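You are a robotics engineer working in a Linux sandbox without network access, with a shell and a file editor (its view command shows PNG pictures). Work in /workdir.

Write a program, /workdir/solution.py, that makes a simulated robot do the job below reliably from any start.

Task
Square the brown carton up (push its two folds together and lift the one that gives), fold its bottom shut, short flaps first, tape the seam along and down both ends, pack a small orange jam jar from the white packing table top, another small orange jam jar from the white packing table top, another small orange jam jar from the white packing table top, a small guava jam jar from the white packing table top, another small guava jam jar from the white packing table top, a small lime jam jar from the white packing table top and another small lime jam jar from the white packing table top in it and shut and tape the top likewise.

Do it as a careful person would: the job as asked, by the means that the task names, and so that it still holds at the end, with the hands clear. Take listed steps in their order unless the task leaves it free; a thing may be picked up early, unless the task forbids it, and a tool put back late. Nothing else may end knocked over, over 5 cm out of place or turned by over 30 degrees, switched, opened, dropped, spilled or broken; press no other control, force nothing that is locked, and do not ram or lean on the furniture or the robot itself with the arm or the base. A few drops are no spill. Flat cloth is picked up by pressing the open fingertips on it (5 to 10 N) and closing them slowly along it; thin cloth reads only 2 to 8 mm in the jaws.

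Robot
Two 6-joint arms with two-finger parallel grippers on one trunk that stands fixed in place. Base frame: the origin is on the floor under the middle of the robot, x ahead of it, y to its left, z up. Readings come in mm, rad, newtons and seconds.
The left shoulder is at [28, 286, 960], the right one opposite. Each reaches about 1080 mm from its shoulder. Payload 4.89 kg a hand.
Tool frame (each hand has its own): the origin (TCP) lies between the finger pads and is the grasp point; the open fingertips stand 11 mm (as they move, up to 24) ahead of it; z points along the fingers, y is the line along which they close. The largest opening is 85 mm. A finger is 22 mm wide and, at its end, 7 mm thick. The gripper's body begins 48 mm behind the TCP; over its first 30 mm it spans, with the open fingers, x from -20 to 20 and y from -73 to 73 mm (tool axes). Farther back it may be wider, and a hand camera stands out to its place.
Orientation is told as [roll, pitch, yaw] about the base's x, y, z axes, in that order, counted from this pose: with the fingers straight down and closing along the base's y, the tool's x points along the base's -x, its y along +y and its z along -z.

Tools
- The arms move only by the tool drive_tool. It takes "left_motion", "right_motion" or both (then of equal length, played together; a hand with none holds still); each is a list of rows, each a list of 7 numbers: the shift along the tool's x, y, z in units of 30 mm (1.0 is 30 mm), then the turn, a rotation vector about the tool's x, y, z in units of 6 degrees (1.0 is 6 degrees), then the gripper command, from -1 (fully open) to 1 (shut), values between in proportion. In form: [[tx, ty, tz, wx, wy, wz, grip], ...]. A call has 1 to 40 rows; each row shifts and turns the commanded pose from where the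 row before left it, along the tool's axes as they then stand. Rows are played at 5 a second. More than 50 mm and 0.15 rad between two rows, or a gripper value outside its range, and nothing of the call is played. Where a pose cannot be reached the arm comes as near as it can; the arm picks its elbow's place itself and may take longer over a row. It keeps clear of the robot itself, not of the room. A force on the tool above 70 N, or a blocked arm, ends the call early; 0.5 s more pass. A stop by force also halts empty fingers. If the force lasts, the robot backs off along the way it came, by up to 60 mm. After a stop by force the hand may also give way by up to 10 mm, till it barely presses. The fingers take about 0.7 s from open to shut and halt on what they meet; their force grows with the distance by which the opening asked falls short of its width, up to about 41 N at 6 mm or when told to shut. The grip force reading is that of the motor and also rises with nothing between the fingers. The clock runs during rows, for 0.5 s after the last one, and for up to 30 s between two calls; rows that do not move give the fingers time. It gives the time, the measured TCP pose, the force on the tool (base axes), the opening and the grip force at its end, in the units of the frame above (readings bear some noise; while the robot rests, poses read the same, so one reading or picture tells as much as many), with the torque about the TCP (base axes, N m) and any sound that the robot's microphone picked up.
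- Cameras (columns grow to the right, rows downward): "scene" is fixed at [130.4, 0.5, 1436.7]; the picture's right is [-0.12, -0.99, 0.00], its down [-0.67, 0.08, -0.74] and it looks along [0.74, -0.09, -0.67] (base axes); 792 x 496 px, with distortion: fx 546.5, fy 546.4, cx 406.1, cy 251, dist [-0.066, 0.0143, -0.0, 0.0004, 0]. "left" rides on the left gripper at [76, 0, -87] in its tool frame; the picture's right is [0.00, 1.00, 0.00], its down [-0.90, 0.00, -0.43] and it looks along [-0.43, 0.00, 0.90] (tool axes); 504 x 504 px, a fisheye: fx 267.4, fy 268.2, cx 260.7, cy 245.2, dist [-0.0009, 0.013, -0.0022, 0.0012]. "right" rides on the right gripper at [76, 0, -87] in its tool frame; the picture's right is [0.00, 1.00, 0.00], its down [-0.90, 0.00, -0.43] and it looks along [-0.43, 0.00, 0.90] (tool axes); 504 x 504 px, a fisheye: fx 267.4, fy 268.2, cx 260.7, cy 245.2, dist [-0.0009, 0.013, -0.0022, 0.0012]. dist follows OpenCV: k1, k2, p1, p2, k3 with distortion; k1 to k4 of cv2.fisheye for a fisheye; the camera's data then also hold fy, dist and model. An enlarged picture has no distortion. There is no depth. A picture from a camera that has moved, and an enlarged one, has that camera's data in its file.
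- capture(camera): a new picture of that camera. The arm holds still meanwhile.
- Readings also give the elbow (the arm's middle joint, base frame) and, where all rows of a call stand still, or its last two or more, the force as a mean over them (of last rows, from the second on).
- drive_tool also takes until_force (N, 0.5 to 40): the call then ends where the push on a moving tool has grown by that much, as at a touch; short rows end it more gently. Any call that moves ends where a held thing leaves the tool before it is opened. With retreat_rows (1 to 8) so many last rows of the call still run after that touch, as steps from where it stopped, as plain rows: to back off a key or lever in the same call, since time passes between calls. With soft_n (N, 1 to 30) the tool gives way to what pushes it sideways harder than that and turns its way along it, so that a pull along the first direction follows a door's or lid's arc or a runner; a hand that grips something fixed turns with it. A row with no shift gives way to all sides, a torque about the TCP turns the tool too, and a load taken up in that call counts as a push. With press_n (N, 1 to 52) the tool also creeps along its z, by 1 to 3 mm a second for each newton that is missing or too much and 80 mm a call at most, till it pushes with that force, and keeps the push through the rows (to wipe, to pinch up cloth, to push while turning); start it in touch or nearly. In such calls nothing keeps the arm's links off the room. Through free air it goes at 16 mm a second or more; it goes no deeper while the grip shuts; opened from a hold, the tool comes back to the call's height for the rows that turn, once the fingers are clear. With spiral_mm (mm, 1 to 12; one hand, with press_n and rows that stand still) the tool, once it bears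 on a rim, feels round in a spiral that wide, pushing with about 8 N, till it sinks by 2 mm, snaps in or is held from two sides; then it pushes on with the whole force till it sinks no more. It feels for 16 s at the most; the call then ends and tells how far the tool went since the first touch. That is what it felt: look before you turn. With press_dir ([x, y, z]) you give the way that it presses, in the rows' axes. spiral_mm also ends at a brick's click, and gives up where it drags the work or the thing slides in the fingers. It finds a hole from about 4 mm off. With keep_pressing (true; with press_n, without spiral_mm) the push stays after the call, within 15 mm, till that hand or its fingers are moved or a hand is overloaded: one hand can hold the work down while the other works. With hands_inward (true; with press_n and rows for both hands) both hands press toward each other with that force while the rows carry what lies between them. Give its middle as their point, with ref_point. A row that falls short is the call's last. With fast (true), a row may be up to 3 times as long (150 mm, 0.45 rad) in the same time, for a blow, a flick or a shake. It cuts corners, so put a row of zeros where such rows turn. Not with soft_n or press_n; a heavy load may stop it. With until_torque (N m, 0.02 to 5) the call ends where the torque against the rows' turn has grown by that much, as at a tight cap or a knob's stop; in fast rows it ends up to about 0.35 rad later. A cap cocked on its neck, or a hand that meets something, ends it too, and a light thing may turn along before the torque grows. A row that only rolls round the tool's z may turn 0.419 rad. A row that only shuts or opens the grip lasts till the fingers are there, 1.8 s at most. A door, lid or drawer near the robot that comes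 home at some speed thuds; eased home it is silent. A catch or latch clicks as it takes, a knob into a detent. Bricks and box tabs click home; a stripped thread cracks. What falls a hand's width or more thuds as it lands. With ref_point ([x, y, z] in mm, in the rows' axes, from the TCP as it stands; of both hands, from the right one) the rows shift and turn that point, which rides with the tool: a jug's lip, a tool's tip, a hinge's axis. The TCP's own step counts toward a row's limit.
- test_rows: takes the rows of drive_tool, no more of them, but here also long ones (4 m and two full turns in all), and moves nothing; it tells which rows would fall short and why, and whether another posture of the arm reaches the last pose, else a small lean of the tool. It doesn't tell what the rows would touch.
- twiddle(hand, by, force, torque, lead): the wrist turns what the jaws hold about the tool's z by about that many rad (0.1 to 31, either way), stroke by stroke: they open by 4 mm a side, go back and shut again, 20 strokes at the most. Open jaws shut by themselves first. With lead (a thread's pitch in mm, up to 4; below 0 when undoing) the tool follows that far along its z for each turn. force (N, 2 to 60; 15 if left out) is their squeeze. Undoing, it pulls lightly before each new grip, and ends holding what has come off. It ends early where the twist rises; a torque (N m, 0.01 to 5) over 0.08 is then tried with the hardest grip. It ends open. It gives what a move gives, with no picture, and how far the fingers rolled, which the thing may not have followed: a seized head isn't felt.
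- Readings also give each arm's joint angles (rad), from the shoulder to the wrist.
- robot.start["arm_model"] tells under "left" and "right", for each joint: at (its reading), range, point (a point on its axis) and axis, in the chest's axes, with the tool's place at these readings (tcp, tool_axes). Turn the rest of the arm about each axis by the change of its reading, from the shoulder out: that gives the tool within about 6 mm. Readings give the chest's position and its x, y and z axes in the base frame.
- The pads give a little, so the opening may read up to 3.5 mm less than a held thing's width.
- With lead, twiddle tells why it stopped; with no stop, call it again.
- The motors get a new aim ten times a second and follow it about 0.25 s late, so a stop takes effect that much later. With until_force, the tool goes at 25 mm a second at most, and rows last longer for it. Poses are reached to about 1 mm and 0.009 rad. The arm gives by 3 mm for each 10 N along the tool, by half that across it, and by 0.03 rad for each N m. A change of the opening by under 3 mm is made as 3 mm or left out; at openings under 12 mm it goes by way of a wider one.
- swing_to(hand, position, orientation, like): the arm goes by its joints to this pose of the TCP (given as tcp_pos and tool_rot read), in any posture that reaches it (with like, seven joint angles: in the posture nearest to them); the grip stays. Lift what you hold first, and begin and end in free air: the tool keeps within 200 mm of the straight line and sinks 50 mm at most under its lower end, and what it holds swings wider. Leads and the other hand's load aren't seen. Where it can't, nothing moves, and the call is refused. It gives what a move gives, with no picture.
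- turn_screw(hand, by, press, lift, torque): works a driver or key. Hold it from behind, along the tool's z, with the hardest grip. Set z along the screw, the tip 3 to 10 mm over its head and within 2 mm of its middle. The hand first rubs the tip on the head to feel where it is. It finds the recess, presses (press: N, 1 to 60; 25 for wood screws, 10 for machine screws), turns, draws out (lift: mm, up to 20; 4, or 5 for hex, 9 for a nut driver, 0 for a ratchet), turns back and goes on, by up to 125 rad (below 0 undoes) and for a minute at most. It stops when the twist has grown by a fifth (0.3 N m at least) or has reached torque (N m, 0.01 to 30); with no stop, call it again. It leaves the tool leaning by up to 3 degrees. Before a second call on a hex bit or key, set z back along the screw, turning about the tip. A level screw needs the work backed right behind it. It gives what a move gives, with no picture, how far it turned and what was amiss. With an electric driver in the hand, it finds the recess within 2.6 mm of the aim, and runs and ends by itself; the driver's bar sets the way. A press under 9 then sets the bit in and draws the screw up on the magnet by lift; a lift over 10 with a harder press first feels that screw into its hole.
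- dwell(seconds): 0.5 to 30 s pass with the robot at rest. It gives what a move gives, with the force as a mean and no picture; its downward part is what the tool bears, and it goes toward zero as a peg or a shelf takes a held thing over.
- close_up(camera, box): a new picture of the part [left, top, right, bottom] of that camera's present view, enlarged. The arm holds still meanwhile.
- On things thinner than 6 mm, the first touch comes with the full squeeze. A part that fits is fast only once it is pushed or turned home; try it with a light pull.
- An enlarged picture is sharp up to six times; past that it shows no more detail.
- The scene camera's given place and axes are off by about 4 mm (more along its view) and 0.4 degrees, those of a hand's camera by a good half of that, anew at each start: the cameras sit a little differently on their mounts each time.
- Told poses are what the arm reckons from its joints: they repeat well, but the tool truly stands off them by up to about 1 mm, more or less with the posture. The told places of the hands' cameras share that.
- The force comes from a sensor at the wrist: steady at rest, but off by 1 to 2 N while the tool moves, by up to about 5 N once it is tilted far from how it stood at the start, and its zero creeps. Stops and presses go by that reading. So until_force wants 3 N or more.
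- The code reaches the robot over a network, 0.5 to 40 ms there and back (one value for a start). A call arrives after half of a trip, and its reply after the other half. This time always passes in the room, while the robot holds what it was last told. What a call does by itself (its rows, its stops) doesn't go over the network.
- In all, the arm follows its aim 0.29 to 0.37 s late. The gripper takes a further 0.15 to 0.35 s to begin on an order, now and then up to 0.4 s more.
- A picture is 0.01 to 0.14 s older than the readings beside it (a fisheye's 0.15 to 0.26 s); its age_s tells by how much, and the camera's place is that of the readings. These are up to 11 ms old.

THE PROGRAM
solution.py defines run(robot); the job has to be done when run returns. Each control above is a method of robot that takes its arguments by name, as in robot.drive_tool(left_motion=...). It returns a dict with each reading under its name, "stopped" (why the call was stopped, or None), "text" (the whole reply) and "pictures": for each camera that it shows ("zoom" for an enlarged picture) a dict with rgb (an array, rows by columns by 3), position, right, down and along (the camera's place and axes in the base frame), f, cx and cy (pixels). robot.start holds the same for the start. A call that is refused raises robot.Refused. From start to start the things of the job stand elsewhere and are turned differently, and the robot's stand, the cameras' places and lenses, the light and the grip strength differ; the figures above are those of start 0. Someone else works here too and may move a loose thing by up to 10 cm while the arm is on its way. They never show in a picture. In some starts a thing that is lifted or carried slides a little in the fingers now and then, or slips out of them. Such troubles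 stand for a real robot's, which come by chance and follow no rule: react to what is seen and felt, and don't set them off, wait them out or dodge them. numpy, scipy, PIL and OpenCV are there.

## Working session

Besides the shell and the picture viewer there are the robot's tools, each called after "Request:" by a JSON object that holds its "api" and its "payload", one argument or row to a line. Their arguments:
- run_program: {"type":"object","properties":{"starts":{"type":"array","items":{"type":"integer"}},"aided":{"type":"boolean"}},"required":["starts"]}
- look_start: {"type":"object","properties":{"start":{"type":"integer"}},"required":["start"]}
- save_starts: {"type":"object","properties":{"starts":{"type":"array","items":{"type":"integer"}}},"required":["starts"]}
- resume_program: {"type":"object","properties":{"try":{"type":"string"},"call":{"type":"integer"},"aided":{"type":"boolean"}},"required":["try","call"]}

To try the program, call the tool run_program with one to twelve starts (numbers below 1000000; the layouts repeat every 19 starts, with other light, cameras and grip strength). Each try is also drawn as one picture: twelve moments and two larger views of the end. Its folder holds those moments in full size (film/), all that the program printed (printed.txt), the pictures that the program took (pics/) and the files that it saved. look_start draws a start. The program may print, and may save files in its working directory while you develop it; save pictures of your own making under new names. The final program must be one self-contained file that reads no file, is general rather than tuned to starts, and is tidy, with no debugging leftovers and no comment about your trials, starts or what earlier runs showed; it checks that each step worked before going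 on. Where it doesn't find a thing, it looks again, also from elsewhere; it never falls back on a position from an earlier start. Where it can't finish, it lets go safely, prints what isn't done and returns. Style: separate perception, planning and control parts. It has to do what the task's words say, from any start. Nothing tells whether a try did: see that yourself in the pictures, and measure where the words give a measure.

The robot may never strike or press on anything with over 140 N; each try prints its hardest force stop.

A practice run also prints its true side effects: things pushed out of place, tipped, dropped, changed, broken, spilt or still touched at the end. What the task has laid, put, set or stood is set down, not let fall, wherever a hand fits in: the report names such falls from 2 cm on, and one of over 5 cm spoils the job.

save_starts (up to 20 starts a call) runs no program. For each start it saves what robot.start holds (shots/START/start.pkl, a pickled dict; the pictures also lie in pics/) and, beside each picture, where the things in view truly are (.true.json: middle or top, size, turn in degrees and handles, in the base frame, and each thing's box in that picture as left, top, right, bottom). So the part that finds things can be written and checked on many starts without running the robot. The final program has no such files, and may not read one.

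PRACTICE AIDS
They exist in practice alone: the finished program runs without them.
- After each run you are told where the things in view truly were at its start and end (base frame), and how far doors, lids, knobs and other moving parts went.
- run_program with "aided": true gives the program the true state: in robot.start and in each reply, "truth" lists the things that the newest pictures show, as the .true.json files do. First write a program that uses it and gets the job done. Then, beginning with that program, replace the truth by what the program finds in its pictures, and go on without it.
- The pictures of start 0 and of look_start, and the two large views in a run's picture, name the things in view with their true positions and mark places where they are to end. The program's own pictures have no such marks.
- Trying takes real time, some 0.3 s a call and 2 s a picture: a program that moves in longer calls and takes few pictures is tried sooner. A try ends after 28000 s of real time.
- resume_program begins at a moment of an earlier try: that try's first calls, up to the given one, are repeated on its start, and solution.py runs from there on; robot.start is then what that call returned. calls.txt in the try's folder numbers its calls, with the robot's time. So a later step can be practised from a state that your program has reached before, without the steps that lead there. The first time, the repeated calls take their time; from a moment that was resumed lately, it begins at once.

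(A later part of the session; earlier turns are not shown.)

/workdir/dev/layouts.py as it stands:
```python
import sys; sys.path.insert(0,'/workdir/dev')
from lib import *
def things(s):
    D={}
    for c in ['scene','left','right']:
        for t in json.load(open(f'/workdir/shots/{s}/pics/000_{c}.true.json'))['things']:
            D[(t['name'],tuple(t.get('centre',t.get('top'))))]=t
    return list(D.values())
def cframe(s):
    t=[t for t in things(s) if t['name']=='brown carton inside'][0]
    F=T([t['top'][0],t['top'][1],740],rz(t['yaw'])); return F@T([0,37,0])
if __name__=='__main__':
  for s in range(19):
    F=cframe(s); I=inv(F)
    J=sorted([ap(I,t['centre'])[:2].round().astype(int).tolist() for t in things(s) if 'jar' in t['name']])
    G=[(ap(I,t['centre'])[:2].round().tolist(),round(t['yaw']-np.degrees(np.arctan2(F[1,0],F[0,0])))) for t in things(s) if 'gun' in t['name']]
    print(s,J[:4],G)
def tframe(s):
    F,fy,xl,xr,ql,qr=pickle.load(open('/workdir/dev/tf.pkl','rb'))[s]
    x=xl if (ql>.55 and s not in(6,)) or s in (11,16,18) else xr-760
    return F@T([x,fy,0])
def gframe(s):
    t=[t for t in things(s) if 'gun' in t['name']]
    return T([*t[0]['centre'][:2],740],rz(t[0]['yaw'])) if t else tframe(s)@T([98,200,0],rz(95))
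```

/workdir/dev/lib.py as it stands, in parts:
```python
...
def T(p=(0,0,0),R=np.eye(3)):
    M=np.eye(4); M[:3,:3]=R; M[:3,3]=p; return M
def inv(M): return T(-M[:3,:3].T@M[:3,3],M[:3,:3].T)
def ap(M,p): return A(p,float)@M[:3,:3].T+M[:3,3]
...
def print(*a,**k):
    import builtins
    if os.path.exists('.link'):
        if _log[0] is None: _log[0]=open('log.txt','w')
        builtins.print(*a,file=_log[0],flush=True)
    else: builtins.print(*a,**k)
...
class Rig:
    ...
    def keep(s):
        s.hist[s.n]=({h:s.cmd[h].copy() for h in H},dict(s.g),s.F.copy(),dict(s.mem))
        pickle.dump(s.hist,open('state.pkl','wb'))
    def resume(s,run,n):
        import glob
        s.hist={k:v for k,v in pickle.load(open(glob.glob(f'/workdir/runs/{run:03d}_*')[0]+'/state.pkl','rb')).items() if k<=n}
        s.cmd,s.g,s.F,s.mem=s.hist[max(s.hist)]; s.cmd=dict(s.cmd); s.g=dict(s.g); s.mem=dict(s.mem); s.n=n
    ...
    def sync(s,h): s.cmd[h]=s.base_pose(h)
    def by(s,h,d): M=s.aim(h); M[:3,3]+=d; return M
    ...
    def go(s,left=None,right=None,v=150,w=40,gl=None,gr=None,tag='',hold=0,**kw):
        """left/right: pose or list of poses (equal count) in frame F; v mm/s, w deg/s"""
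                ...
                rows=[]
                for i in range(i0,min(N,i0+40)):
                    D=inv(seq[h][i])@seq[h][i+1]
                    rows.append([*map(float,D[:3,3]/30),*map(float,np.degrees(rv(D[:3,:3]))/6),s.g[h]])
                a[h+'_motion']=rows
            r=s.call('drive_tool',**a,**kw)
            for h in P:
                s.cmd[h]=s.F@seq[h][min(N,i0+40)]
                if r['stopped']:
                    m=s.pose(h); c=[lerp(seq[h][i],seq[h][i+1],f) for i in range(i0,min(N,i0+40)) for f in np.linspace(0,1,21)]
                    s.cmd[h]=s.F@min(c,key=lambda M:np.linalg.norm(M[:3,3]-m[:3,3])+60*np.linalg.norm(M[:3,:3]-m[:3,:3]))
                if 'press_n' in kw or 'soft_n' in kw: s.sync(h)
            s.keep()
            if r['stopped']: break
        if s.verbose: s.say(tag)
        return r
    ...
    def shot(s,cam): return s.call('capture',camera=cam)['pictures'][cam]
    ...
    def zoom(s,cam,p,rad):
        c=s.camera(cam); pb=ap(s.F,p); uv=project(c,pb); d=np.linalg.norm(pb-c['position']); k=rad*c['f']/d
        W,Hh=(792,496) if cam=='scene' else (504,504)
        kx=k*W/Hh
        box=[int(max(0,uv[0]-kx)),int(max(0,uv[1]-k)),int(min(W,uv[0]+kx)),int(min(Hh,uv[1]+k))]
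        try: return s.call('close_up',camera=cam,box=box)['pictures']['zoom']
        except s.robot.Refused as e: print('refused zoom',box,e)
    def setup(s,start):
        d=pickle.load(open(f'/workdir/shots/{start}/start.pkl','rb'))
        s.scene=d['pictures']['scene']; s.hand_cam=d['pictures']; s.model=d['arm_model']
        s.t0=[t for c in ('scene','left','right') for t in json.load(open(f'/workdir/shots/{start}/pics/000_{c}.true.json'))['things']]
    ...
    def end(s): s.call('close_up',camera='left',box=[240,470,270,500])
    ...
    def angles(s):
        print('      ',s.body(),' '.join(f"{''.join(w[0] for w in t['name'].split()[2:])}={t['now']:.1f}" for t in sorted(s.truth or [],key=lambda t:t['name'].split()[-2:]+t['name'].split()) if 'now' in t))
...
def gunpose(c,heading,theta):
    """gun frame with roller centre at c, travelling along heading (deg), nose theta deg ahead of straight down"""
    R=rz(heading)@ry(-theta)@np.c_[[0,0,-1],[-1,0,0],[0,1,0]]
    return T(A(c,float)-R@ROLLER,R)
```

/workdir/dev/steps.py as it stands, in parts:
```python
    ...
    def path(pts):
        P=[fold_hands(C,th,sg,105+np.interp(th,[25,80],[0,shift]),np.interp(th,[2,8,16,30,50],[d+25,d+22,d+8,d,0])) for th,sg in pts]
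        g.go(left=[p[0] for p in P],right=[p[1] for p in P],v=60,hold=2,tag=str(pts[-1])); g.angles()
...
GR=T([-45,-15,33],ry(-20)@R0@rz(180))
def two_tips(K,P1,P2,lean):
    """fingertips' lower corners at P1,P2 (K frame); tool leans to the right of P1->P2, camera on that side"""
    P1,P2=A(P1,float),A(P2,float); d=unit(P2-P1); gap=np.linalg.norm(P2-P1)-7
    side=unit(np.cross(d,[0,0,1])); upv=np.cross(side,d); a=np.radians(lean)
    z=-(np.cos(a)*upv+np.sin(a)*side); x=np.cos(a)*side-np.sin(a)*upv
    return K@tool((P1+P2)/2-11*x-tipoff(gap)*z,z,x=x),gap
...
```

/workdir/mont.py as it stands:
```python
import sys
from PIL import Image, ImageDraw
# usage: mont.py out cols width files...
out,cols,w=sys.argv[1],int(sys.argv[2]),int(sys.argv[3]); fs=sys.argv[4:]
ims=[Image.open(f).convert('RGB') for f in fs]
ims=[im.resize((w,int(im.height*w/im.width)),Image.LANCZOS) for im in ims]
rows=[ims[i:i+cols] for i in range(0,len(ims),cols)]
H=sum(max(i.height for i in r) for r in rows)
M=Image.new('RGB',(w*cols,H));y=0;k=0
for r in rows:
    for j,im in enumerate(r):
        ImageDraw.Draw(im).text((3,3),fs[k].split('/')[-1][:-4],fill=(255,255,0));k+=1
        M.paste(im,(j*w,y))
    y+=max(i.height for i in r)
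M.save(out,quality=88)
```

View /workdir/view/m.png

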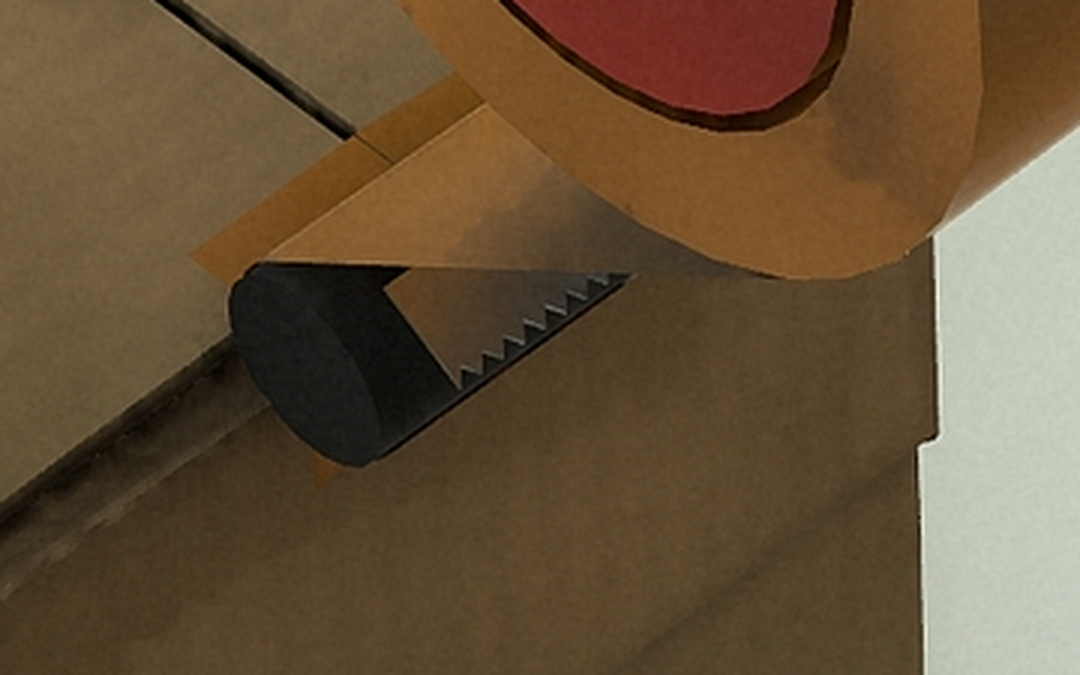

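View /workdir/runs/018_start12/film.png

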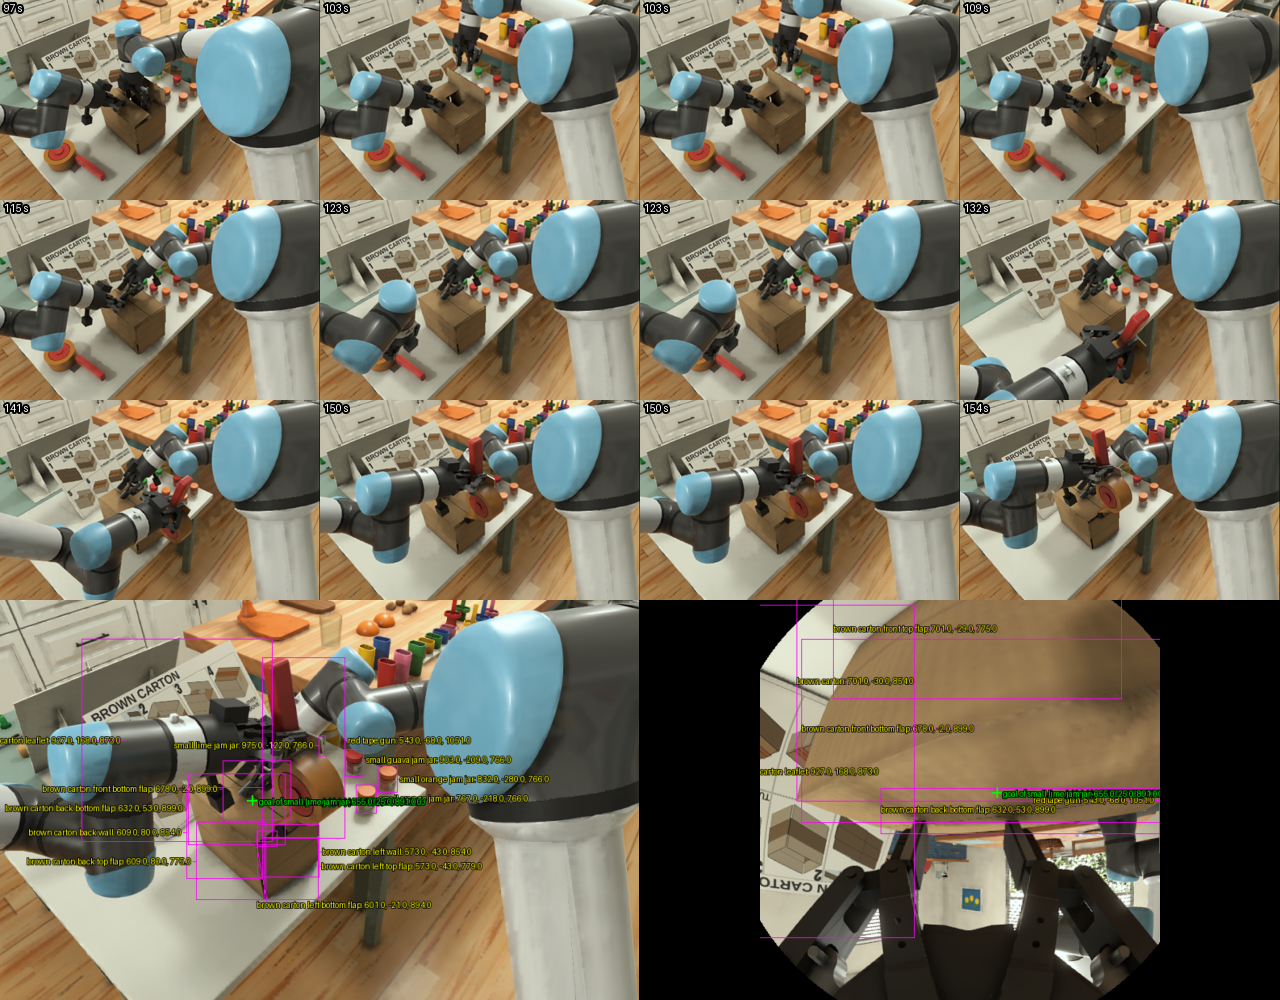

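```bash
cd /workdir && python3 - <<'E'
s=open('dev/lib.py').read()
s=s.replace("""            s.keep()
            if r['stopped']: break""","""            if r['stopped']:
                for h in H:
                    if h not in P: s.sync(h)
            s.keep()
            if r['stopped']: break""")
open('dev/lib.py','w').write(s)
E
cat > solution.py <<'E'
import sys,time; sys.path.insert(0,'/workdir/dev')
from steps import *
def run(robot):
    g=Rig(robot); g.setup(12); g.resume(18,77); K=g.mem['K']
    def look(): g.zoom('scene',[360,130,150],170); g.angles()
    hand=lambda x,z,th: K@gunpose([x,0,z],0,th)@GR
    def near(x=-110,z=-20): g.zoom('scene',ap(K,[x,0,z]),80)
    def gun(x,z,th):
        t=[t for t in g.truth if 'gun' in t['name']]
        if t: print('   gun true',ap(inv(K)@inv(g.F),t[0]['centre']),'nominal',gunpose([x,0,z],0,th)[:3,3],t[0]['foot_top_z'])
    g.shot('scene'); gun(-150,-45,20)
    g.go(left=hand(-150,-50,50),hold=2); g.shot('scene'); gun(-150,-50,50)
    for x in (-122,-118,-115,-112):
        g.go(left=hand(x,-50,50),v=30,hold=2); gun(x,-50,50)
    for z in (-40,-30,-20,-10,0):
        g.go(left=hand(-114,z,50),v=25,hold=1)
    for a in (30,60,90):
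        g.go(left=[hand(-105-9*np.cos(np.radians(b))-1.5*np.sin(np.radians(2*b)),3+12*np.sin(np.radians(b)),50-b/2.25) for b in (a-15,a)],v=20,hold=1)
    g.go(left=hand(-80,14,10),v=25,hold=1);g.go(left=hand(-50,14,10),v=25,hold=1); near(-90,0); g.angles(); gun(-50,14,10)
    g.end()
E
```

```text
(no output)
```

Request:
{"api": "resume_program", "payload": {
  "try": "018_start12",
  "call": 77,
  "aided": true
}}

```text
start 12: the program ran to its end; ended at 163 s after 19 calls; force stops 0; side effects: parcel back bottom is still touched; parcel front bottom is still touched; parcel gun is still touched; picture: runs/019_start12/film.png
truly, at the start (base frame, mm): brown carton middle [582.0, 14.0, 742.0], turned -35.0 degrees; small orange jam jar middle [832.0, -280.0, 766.0], turned -36.0 degrees; brown carton inside top [560.0, -16.0, 813.0], turned -35.0 degrees; small orange jam jar middle [811.0, -145.0, 766.0], turned -53.0 degrees; small orange jam jar middle [767.0, -218.0, 766.0], turned -56.0 degrees; small guava jam jar middle [903.0, -209.0, 766.0], turned -46.0 degrees; small guava jam jar middle [848.0, -90.0, 766.0], turned -47.0 degrees; small lime jam jar middle [899.0, -42.0, 766.0], turned -34.0 degrees; small lime jam jar middle [975.0, -122.0, 766.0], turned -31.0 degrees; brown carton back bottom flap middle [650.0, -131.0, 751.0], turned to 0.0 degrees (shut 90.0, open 0.0); red tape gun middle [492.0, 234.0, 769.0], turned 50.0 degrees; brown carton left top flap middle [596.0, 96.0, 748.0], turned to 0.0 degrees (shut 90.0, open 0.0); brown carton front top flap middle [627.0, 78.0, 742.0], turned to 0.0 degrees (shut 90.0, open 0.0); brown carton left wall middle [553.0, 34.0, 748.0], turned to 2.0 degrees (shut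 90.0, open 0.0); brown carton back wall middle [696.0, -67.0, 751.0], turned to 178.0 degrees (shut 90.0, open 0.0); brown carton front bottom flap middle [536.0, -50.0, 742.0], turned to 0.0 degrees (shut 90.0, open 0.0)
truly, at the end (base frame, mm): brown carton middle [677.0, -51.0, 854.0], turned 40.0 degrees; small orange jam jar middle [832.0, -280.0, 766.0], turned -36.0 degrees; brown carton inside top [631.0, 4.0, 891.0], turned 40.0 degrees; small orange jam jar middle [767.0, -218.0, 766.0], turned -56.0 degrees; small guava jam jar middle [903.0, -209.0, 766.0], turned -46.0 degrees; brown carton front bottom flap middle [654.0, -23.0, 897.0], turned to 90.3 degrees (shut 90.0, open 0.0); brown carton back bottom flap middle [608.0, 32.0, 897.0], turned to 90.3 degrees (shut 90.0, open 0.0); red tape gun middle [522.0, -94.0, 1052.0], turned -90.0 degrees; brown carton right wall middle [712.0, 73.0, 854.0], turned to 89.8 degrees (shut 90.0, open 0.0); brown carton back wall middle [585.0, 59.0, 854.0], turned to 90.2 degrees (shut 90.0, open 0.0); brown carton left bottom flap middle [577.0, -42.0, 893.0], turned to 90.0 degrees (shut 90.0, open 0.0); brown carton right top flap middle [712.0, 73.0, 779.0], turned to -0.0 degrees (shut 90.0, open 0.0); brown carton front top flap middle [677.0, -50.0, 775.0], turned to 0.7 degrees (shut 90.0, open 0.0); brown carton left wall middle [549.0, -65.0, 854.0], turned to 89.8 degrees (shut 90.0, open 0.0); brown carton back top flap middle [585.0, 59.0, 775.0], turned to 1.3 degrees (shut 90.0, open 0.0); brown carton left top flap middle [549.0, -65.0, 779.0], turned to 0.0 degrees (shut 90.0, open 0.0)
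truly, parts that move: brown carton back bottom flap turns from 90 (shut) to 0 (open) degrees: 0 at the start, 0 to 90.3 on the way, 90.3 at the end; brown carton left top flap turns from 90 (shut) to 0 (open) degrees: 0 at the start, 0 to 0 on the way, 0 at the end; brown carton front top flap turns from 90 (shut) to 0 (open) degrees: 0 at the start, 0 to 0.7 on the way, 0.7 at the end; brown carton left wall turns from 90 (shut) to 0 (open) degrees: 2 at the start, 2 to 89.8 on the way, 89.8 at the end; brown carton back wall turns from 90 (shut) to 0 (open) degrees: 178 at the start, 90.2 to 178 on the way, 90.2 at the end; brown carton front bottom flap turns from 90 (shut) to 0 (open) degrees: 0 at the start, 0 to 90.3 on the way, 90.3 at the end; brown carton right wall turns from 90 (shut) to 0 (open) degrees: 89.5 at the start, 89.5 to 89.8 on the way, 89.8 at the end; brown carton left bottom flap turns from 90 (shut) to 0 (open) degrees: 89.6 at the start, 89.6 to 90 on the way, 90 at the end
```

```bash
cd /workdir && ./lg 46; ./mz 2 790 -3:-1
```

```text
/workdir/runs/019_start12
   gun true [-247.9   -2.2   68. ] nominal [-245.9  -29.    70.7] [793.0, 1129.0]
[79] t=136  L p[ 321.5 -182.9  196. ] f[-0.4  0.8 -8.8] g22.1/40 R p[367.2 179.3 181. ] f[-0.2  2.9 12.5] g50.4/1
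   gun true [-292.6   -2.5   -1. ] nominal [-290.9  -29.     2.3] [744.0, 1040.0]
[81] t=138  L p[ 324.6 -154.8  196.7] f[-0.7  0.3 -8.4] g22.1/40 R p[367.2 179.3 181. ] f[-0.3  2.5 12.4] g50.4/1
   gun true [-264.2   -2.9    0. ] nominal [-262.9  -29.     2.3] [745.0, 1040.0]
[82] t=139  L p[ 324.8 -151.5  196.4] f[-1.2 -3.9 -8.6] g22.1/40 R p[367.2 179.3 181. ] f[-0.1  3.5 12.4] g50.4/2
   gun true [-261.3   -2.6   -1. ] nominal [-258.9  -29.     2.3] [744.0, 1041.0]
[83] t=140  L p[ 324.8 -149.8  197.2] f[-1.8 -6.6 -7.9] g22.1/40 R p[367.2 179.7 180.9] f[-0.   5.4 12. ] g50.9/2
   gun true [-259.9   -2.5    0. ] nominal [-255.9  -29.     2.3] [743.0, 1042.0]
[84] t=142  L p[ 325.  -147.5  196.7] f[-1.8 -8.2 -7.7] g22.1/39 R p[367.2 180.2 180.9] f[-0.7  6.2 11.4] g50.9/2
   gun true [-258.5   -2.4   -1. ] nominal [-252.9  -29.     2.3] [741.0, 1042.0]
[85] t=143  L p[ 325.2 -147.7  206.1] f[-1.  -4.2 -9.3] g22.4/40 R p[367.2 180.2 180.9] f[ 0.1  5.9 11.3] g50.9/1
[86] t=144  L p[ 325.7 -148.   216.2] f[-1.  -3.3 -9.4] g22.4/39 R p[367.2 180.2 180.9] f[-0.4  5.7 11.7] g50.9/2
[87] t=146  L p[ 324.7 -147.7  225.5] f[-1.5 -4.  -9.4] g22.4/40 R p[367.2 180.2 180.9] f[-0.4  6.  11.7] g50.9/2
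[88] t=147  L p[ 324.7 -147.8  235.8] f[-1.6 -3.  -9.1] g22.4/40 R p[367.2 180.2 180.9] f[-0.7  5.7 11.5] g50.9/2
[89] t=148  L p[ 324.7 -147.9  245.7] f[-1.3 -3.6 -9.3] g22.4/40 R p[367.2 180.2 180.9] f[-0.8  5.8 11.6] g50.9/1
[90] t=152  L p[ 327.4 -121.2  290.9] f[-0.8 -1.8 -8.1] g22.4/40 R p[367.2 180.2 180.9] f[-0.2  5.6 11.3] g50.9/2
[91] t=155  L p[331.  -84.7 324.5] f[-0.8 -0.8 -7.5] g22.4/40 R p[367.2 180.2 180.9] f[-0.6  5.1 11.5] g50.9/2
[92] t=159  L p[334.4 -40.5 346.6] f[-0.9 -3.2 -4.3] g22.1/40 R p[367.2 180.1 180.9] f[-0.4  5.4 11.5] g50.9/2
[93] t=161  L p[336.1 -19.5 352. ] f[ -1.5 -12.8   6.9] g24.0/40 R p[367.  179.9 180.9] f[-0.3  6.1 10.6] g50.9/2
[94] t=163  L p[339.1  10.  354.5] f[ -0.8 -12.8  12.2] g28.0/40 R p[367.  179.9 180.9] f[-0.4  5.6 10.6] g50.9/2
       c[427.9 127.5 114. ] yaw85 tilt90 bw=90.2 bbf=90.3 fbf=90.3 lbf=90.0 rw=89.8 rtf=-0.0
   gun true [-144.7   -5.2  159. ] nominal [-124.3  -29.   144.6] [890.0, 1213.0]
['108_scene.png', '126_zoom.png']
```

View /workdir/view/m.png

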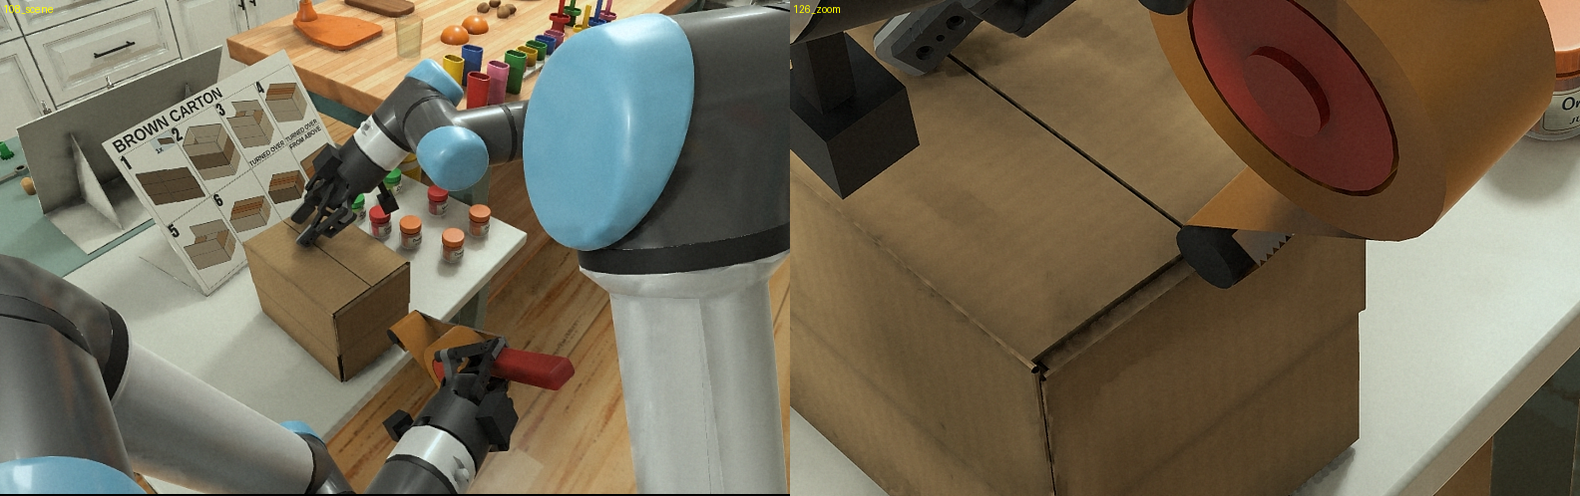

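```bash
cd /workdir
ls runs/004*/pics runs/003*/pics runs/008*/pics | grep -v json | tr '\n' ' '; grep -n "zoom\|shot\|close_up" runs/004*/solution.py runs/008*/solution.py | cut -c1-220
```

```text
runs/003_start4/pics: 000_left.png 000_right.png 000_scene.png 002_left.png 004_zoom.png 007_zoom.png 009_zoom.png 010_zoom.png 013_zoom.png 016_zoom.png  runs/004_start0/pics: 000_left.png 000_right.png 000_scene.png 009_zoom.png 019_zoom.png  runs/008_start12/pics: 000_left.png 000_right.png 000_scene.png 006_zoom.png 009_zoom.png 013_zoom.png 019_zoom.png 022_zoom.png 032_zoom.png 035_zoom.png 036_zoom.png 037_zoom.png runs/004_start0/solution.py:14:    g.zoom('scene',[70,0,30],180)
runs/004_start0/solution.py:23:    g.zoom('scene',[70,0,30],180); g.show('carton')
runs/008_start12/solution.py:10:    g.go(left=T([0,0,120])@G@GR,v=100,hold=2); g.zoom('scene',[100,200,130],170); g.show('gun')
runs/008_start12/solution.py:13:    g.zoom('right',[120,120,130],130)
runs/008_start12/solution.py:17:    g.go(left=hand(120,z,0),hold=2); g.zoom('right',[120,120,30],60)
runs/008_start12/solution.py:20:    g.zoom('right',[120,170,30],90)
runs/008_start12/solution.py:21:    g.go(left=hand(210,z+20,0),v=30,hold=2,tag='up'); g.zoom('right',[120,170,30],90)
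runs/008_start12/solution.py:26:    g.zoom('right',[120,190,30],90)
runs/008_start12/solution.py:27:    g.go(left=hand(240,z+40,64),v=30,hold=2,tag='up'); g.zoom('right',[120,190,30],90)
runs/008_start12/solution.py:28:    g.zoom('scene',[120,190,30],120); g.show('gun','tape')
```

```bash
cd /workdir && python3 mont.py view/m.png 3 600 runs/003_start4/pics/007_zoom.png runs/003_start4/pics/009_zoom.png runs/003_start4/pics/010_zoom.png runs/008_start12/pics/009_zoom.png runs/008_start12/pics/013_zoom.png runs/008_start12/pics/006_zoom.png
```

```text
(no output)
```

View /workdir/view/m.png

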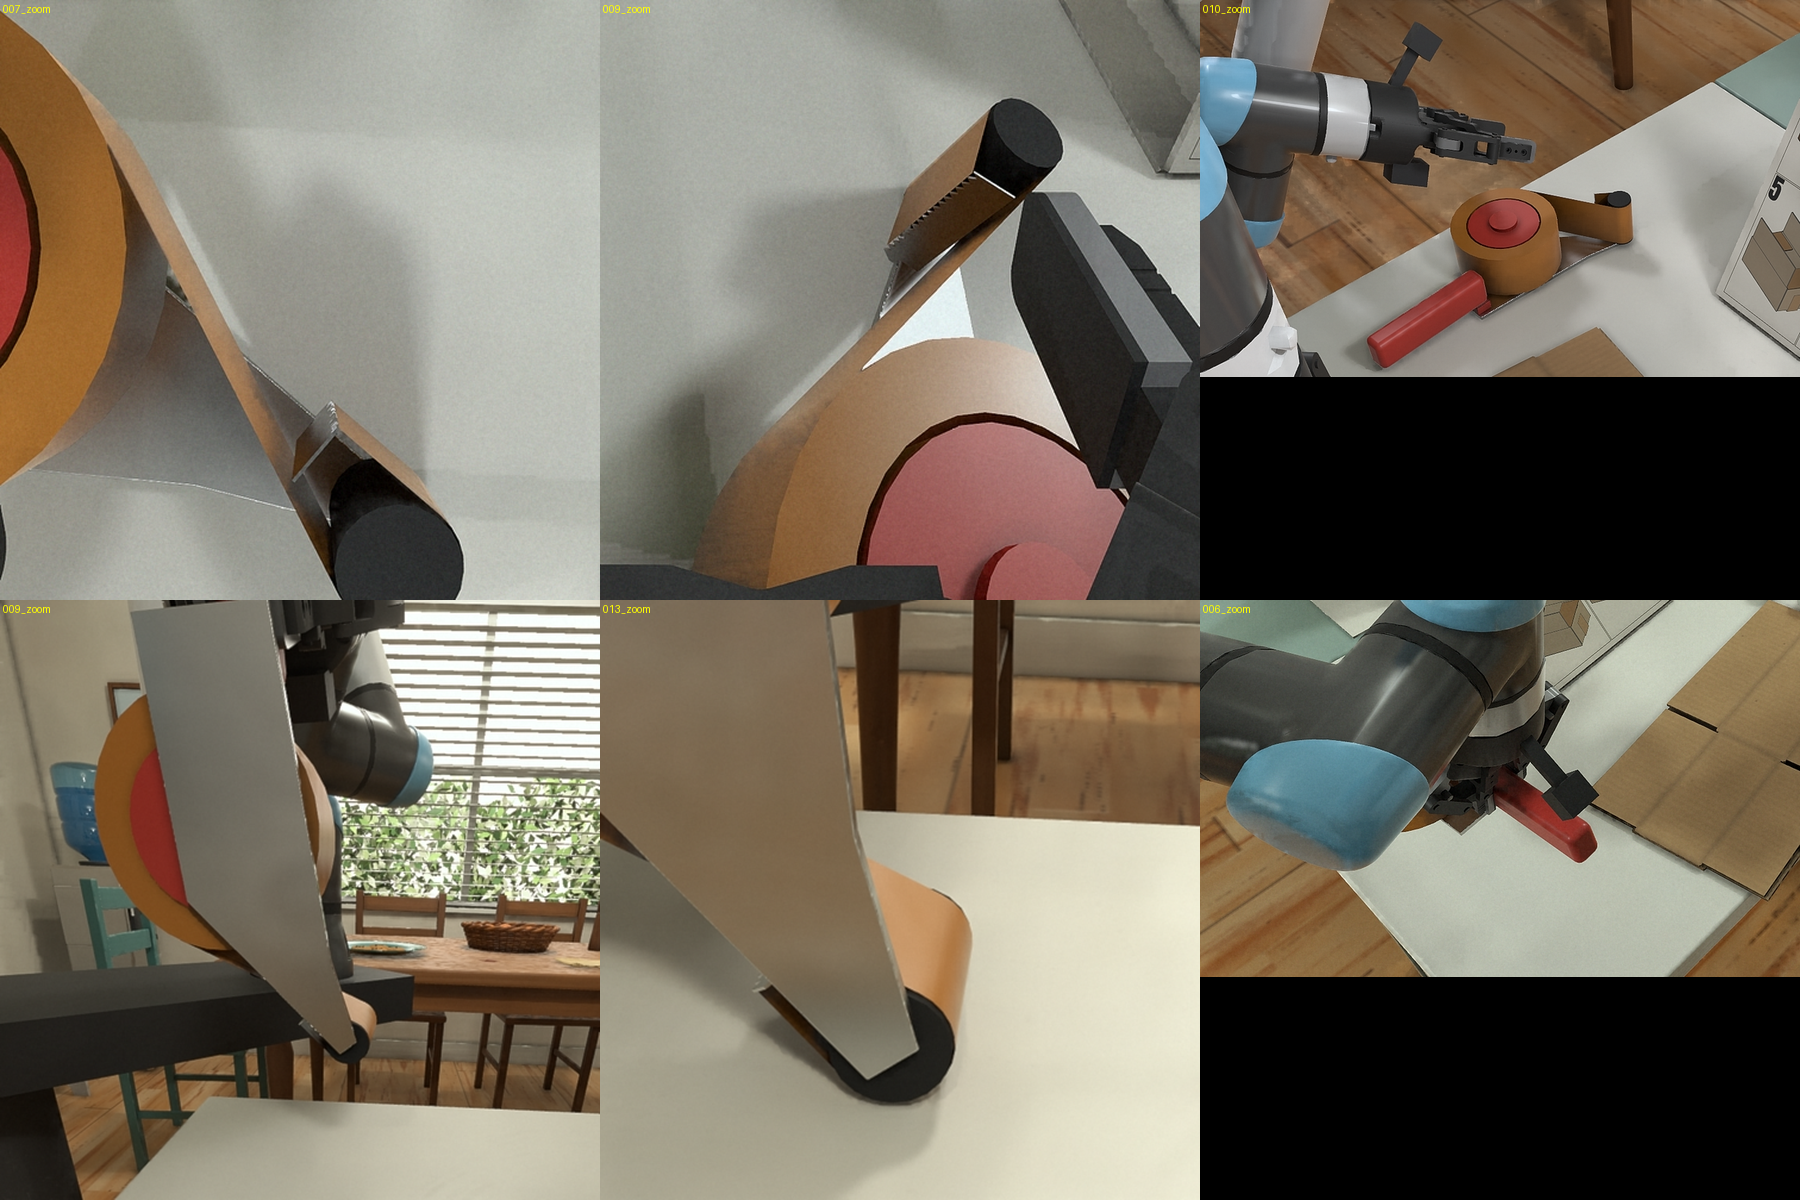

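```bash
cd /workdir && cat > solution.py <<'E'
import sys,time; sys.path.insert(0,'/workdir/dev')
from steps import *
def run(robot):
    g=Rig(robot); g.setup(12); g.resume(18,77); K=g.mem['K']
    hand=lambda x,z,th: K@gunpose([x,0,z],0,th)@GR
    def near(x=-110,z=-20,r=80): g.zoom('scene',ap(K,[x,0,z]),r)
    def gun(x,z,th):
        t=[t for t in g.truth if 'gun' in t['name']]
        if t: print('   gun true',ap(inv(K)@inv(g.F),t[0]['centre']),'nominal',gunpose([x,0,z],0,th)[:3,3],t[0]['foot_top_z'])
    g.go(left=hand(-130,-50,20)); g.go(left=hand(-114,-50,20),v=20,hold=2)
    for z in (-40,-30,-20,-10,0,8):
        g.go(left=hand(-114,z,20),v=25,hold=1,tag=f'z{z}')
    for a in (30,60,90):
        g.go(left=[hand(-105-10*np.cos(np.radians(b)),8.75+11*np.sin(np.radians(b)),20-b*35/90) for b in (a-15,a)],v=20,hold=1)
    for x in (-90,-70,-50): g.go(left=hand(x,19,-15),v=25,hold=1)
    near(-90,0); g.angles(); gun(-50,19,-15)
    g.go(right=g.by('right',[20,0,30]),v=50); g.angles()
    hold=lambda z:two_tips(K,[-78,-56,5.75+z],[-22,-56,5.75+z],50)[0]
    g.go(right=[T([60,0,0])@hold(30),hold(30)]); g.go(right=hold(-5),v=30,hold=2); g.angles()
    for x in (-20,10,40,70,100): g.go(left=hand(x,19,np.interp(x,[-50,100],[-15,-45])),v=30,hold=1)
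    near(0,0,130); g.angles(); gun(100,19,-45)
    g.end()
E
```

```text
(no output)
```

Request:
{"api": "resume_program", "payload": {
  "try": "018_start12",
  "call": 77,
  "aided": true
}}

```text
start 12: the program ran to its end; ended at 178 s after 25 calls; force stops 0; side effects: parcel front bottom is still touched; parcel gun is still touched; picture: runs/020_start12/film.png
truly, at the start (base frame, mm): brown carton middle [582.0, 14.0, 742.0], turned -35.0 degrees; small orange jam jar middle [832.0, -280.0, 766.0], turned -36.0 degrees; brown carton inside top [560.0, -16.0, 813.0], turned -35.0 degrees; small orange jam jar middle [811.0, -145.0, 766.0], turned -53.0 degrees; small orange jam jar middle [767.0, -218.0, 766.0], turned -56.0 degrees; small guava jam jar middle [903.0, -209.0, 766.0], turned -46.0 degrees; small guava jam jar middle [848.0, -90.0, 766.0], turned -47.0 degrees; small lime jam jar middle [899.0, -42.0, 766.0], turned -34.0 degrees; small lime jam jar middle [975.0, -122.0, 766.0], turned -31.0 degrees; brown carton back bottom flap middle [650.0, -131.0, 751.0], turned to 0.0 degrees (shut 90.0, open 0.0); red tape gun middle [492.0, 234.0, 769.0], turned 50.0 degrees; brown carton left top flap middle [596.0, 96.0, 748.0], turned to 0.0 degrees (shut 90.0, open 0.0); brown carton front top flap middle [627.0, 78.0, 742.0], turned to 0.0 degrees (shut 90.0, open 0.0); brown carton left wall middle [553.0, 34.0, 748.0], turned to 2.0 degrees (shut 90.0, open 0.0); brown carton back wall middle [696.0, -67.0, 751.0], turned to 178.0 degrees (shut 90.0, open 0.0); brown carton front bottom flap middle [536.0, -50.0, 742.0], turned to 0.0 degrees (shut 90.0, open 0.0)
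truly, at the end (base frame, mm): brown carton middle [681.0, -59.0, 854.0], turned 37.0 degrees; small orange jam jar middle [832.0, -280.0, 766.0], turned -36.0 degrees; brown carton inside top [638.0, -2.0, 891.0], turned 37.0 degrees; small orange jam jar middle [811.0, -145.0, 766.0], turned -53.0 degrees; small orange jam jar middle [767.0, -218.0, 766.0], turned -56.0 degrees; small guava jam jar middle [903.0, -209.0, 766.0], turned -46.0 degrees; small guava jam jar middle [848.0, -90.0, 766.0], turned -47.0 degrees; small lime jam jar middle [899.0, -42.0, 766.0], turned -34.0 degrees; small lime jam jar middle [975.0, -122.0, 766.0], turned -31.0 degrees; brown carton front bottom flap middle [659.0, -31.0, 897.0], turned to 90.0 degrees (shut 90.0, open 0.0); brown carton left bottom flap middle [581.0, -45.0, 893.0], turned to 89.7 degrees (shut 90.0, open 0.0); red tape gun middle [754.0, 103.0, 1047.0], turned -132.0 degrees; brown carton left wall middle [553.0, -66.0, 854.0], turned to 89.4 degrees (shut 90.0, open 0.0); brown carton back bottom flap middle [609.0, 37.0, 924.0], turned to 40.7 degrees (shut 90.0, open 0.0); brown carton right bottom flap middle [695.0, 41.0, 893.0], turned to 89.7 degrees (shut 90.0, open 0.0); brown carton front top flap middle [680.0, -58.0, 775.0], turned to 2.1 degrees (shut 90.0, open 0.0)
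truly, parts that move: brown carton back bottom flap turns from 90 (shut) to 0 (open) degrees: 0 at the start, 0 to 90.3 on the way, 40.7 at the end; brown carton left top flap turns from 90 (shut) to 0 (open) degrees: 0 at the start, 0 to 0 on the way, 0 at the end; brown carton front top flap turns from 90 (shut) to 0 (open) degrees: 0 at the start, 0 to 2.2 on the way, 2.1 at the end; brown carton left wall turns from 90 (shut) to 0 (open) degrees: 2 at the start, 2 to 89.6 on the way, 89.4 at the end; brown carton back wall turns from 90 (shut) to 0 (open) degrees: 178 at the start, 90.4 to 178 on the way, 90.6 at the end; brown carton front bottom flap turns from 90 (shut) to 0 (open) degrees: 0 at the start, 0 to 90.3 on the way, 90 at the end; brown carton right bottom flap turns from 90 (shut) to 0 (open) degrees: 90 at the start, 89.7 to 90 on the way, 89.7 at the end; brown carton right wall turns from 90 (shut) to 0 (open) degrees: 89.5 at the start, 89.5 to 89.5 on the way, 89.5 at the end
```

```bash
cd /workdir && ./lg 46; ./mz 2 790 -3:-1
```

```text
/workdir/runs/020_start12
[78] t=135  L p[329.5 -94.5 267.1] f[-0.8  0.2 -8.9] g22.1/40 R p[367.2 179.3 181. ] f[-0.5  2.3 12.9] g50.4/1
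[79] t=137  L p[331.2 -79.7 267.2] f[-0.8 -3.  -8.2] g22.1/40 R p[367.2 179.3 181. ] f[-0.3  3.  11.8] g50.4/1
[80] t=138 z-40 L p[330.6 -78.9 276.7] f[-0.5 -3.  -9.1] g22.1/40 R p[367.2 179.3 181. ] f[-0.2  3.2 12.4] g50.4/1
[81] t=139 z-30 L p[330.5 -79.2 286.5] f[-0.9 -2.6 -9. ] g22.1/40 R p[367.2 179.3 181. ] f[-0.4  3.  12.7] g50.4/2
[82] t=140 z-20 L p[330.7 -79.3 296.5] f[-0.8 -2.8 -9.1] g22.1/39 R p[367.2 179.3 181. ] f[-0.1  3.  12.2] g50.4/2
[83] t=142 z-10 L p[330.8 -79.1 306.5] f[-1.1 -2.9 -9. ] g22.1/40 R p[367.2 179.3 181. ] f[-0.1  3.  12.5] g50.4/1
[84] t=143 z0 L p[330.9 -79.1 316.9] f[-0.6 -2.7 -9. ] g22.1/40 R p[367.2 179.3 181. ] f[-0.   3.  12.2] g50.4/1
[85] t=144 z8 L p[331.1 -79.1 325. ] f[-0.8 -2.6 -8.6] g22.1/40 R p[367.2 179.3 181. ] f[-0.5  3.  12.4] g50.4/2
[86] t=147  L p[334.2 -42.7 347.4] f[-0.8 -0.1 -8.7] g22.1/40 R p[367.2 179.3 181. ] f[-0.2  2.8 12.4] g50.4/1
[87] t=150  L p[338.   -1.4 360. ] f[-0.7 -0.  -8.8] g22.1/40 R p[367.2 179.3 181. ] f[-0.4  2.9 12.3] g50.4/2
[88] t=154  L p[341.7  41.6 363.2] f[-0.4 -0.6 -9. ] g22.1/40 R p[367.2 179.3 181. ] f[-0.3  3.  12.6] g50.4/1
[89] t=155  L p[342.7  56.5 362. ] f[-0.7 -0.7 -6.3] g22.1/40 R p[367.2 179.3 181. ] f[-0.4  3.  12.2] g50.4/2
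[90] t=157  L p[344.9  76.4 362.2] f[-0.8 -0.9 -4.7] g22.1/40 R p[367.2 179.3 180.9] f[-0.3  3.  11.7] g50.4/2
[91] t=159  L p[346.3  96.7 361.9] f[-0.9 -0.9 -5.8] g22.1/40 R p[367.2 179.3 180.9] f[-0.1  3.3 12.1] g50.4/1
       c[427.2 125.4 114. ] yaw85 tilt90 bw=90.5 bbf=90.3 fbf=90.3 lbf=90.0 lw=89.5 ftf=0.6
   gun true [-65.4  -2.5 168. ] nominal [-62.2 -29.  168.7] [894.0, 1228.0]
[93] t=160  L p[346.7  96.5 362.3] f[-0.4 -0.9 -4.1] g22.1/40 R p[386.5 178.7 205.5] f[-0.6  1.8  2. ] g50.4/0
       c[435.  123.3 114. ] yaw82 tilt90 bw=90.4 bbf=66.0 fbf=90.0 lbf=89.7 lw=89.6 ftf=1.6
[94] t=162  L p[345.9  96.6 361.5] f[-2.3 -0.8 -5.1] g22.1/40 R p[417.   77.1 210.9] f[0.6 2.3 1. ] g50.4/0
[95] t=164  L p[346.4  96.4 361.7] f[-0.8 -0.4 -7.6] g22.1/40 R p[417.4  77.2 180.4] f[-0.7  1.1 13.1] g50.4/1
       c[435.7 122.6 114. ] yaw82 tilt90 bw=90.4 bbf=51.9 fbf=90.0 lbf=89.7 lw=89.6 ftf=2.0
[96] t=167  L p[351.4 144.4 358.6] f[ -0.5  -5.6 -10.1] g22.1/40 R p[417.6  77.9 180.4] f[-0.7  3.1 13.2] g50.9/3
[97] t=170  L p[356.1 195.  354.8] f[-0.9 -0.6 -7.3] g22.1/40 R p[418.1  78.8 180.5] f[ 0.3  5.1 12.5] g50.9/3
[98] t=172  L p[360.3 243.8 348.2] f[ 0.1 -1.2 -9.3] g22.1/40 R p[418.1  78.7 180.5] f[-0.3  4.5 13.2] g50.9/2
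[99] t=175  L p[364.8 291.6 339.9] f[ 0.1 -1.4 -9.3] g22.1/40 R p[418.   78.6 180.5] f[-0.4  4.4 12.9] g50.9/2
[100] t=178  L p[368.8 338.8 329.2] f[-0.7 -1.6 -9.3] g22.1/40 R p[417.9  78.5 180.5] f[-0.4  3.6 13.1] g50.9/2
       c[436.4 124.7 114. ] yaw82 tilt90 bw=90.6 bbf=40.7 fbf=90.0 lbf=89.7 lw=89.4 ftf=2.1
   gun true [159.7  -3.4 154. ] nominal [164.3 -29.  154.8] [893.0, 1202.0]
['124_zoom.png', '135_zoom.png']
```

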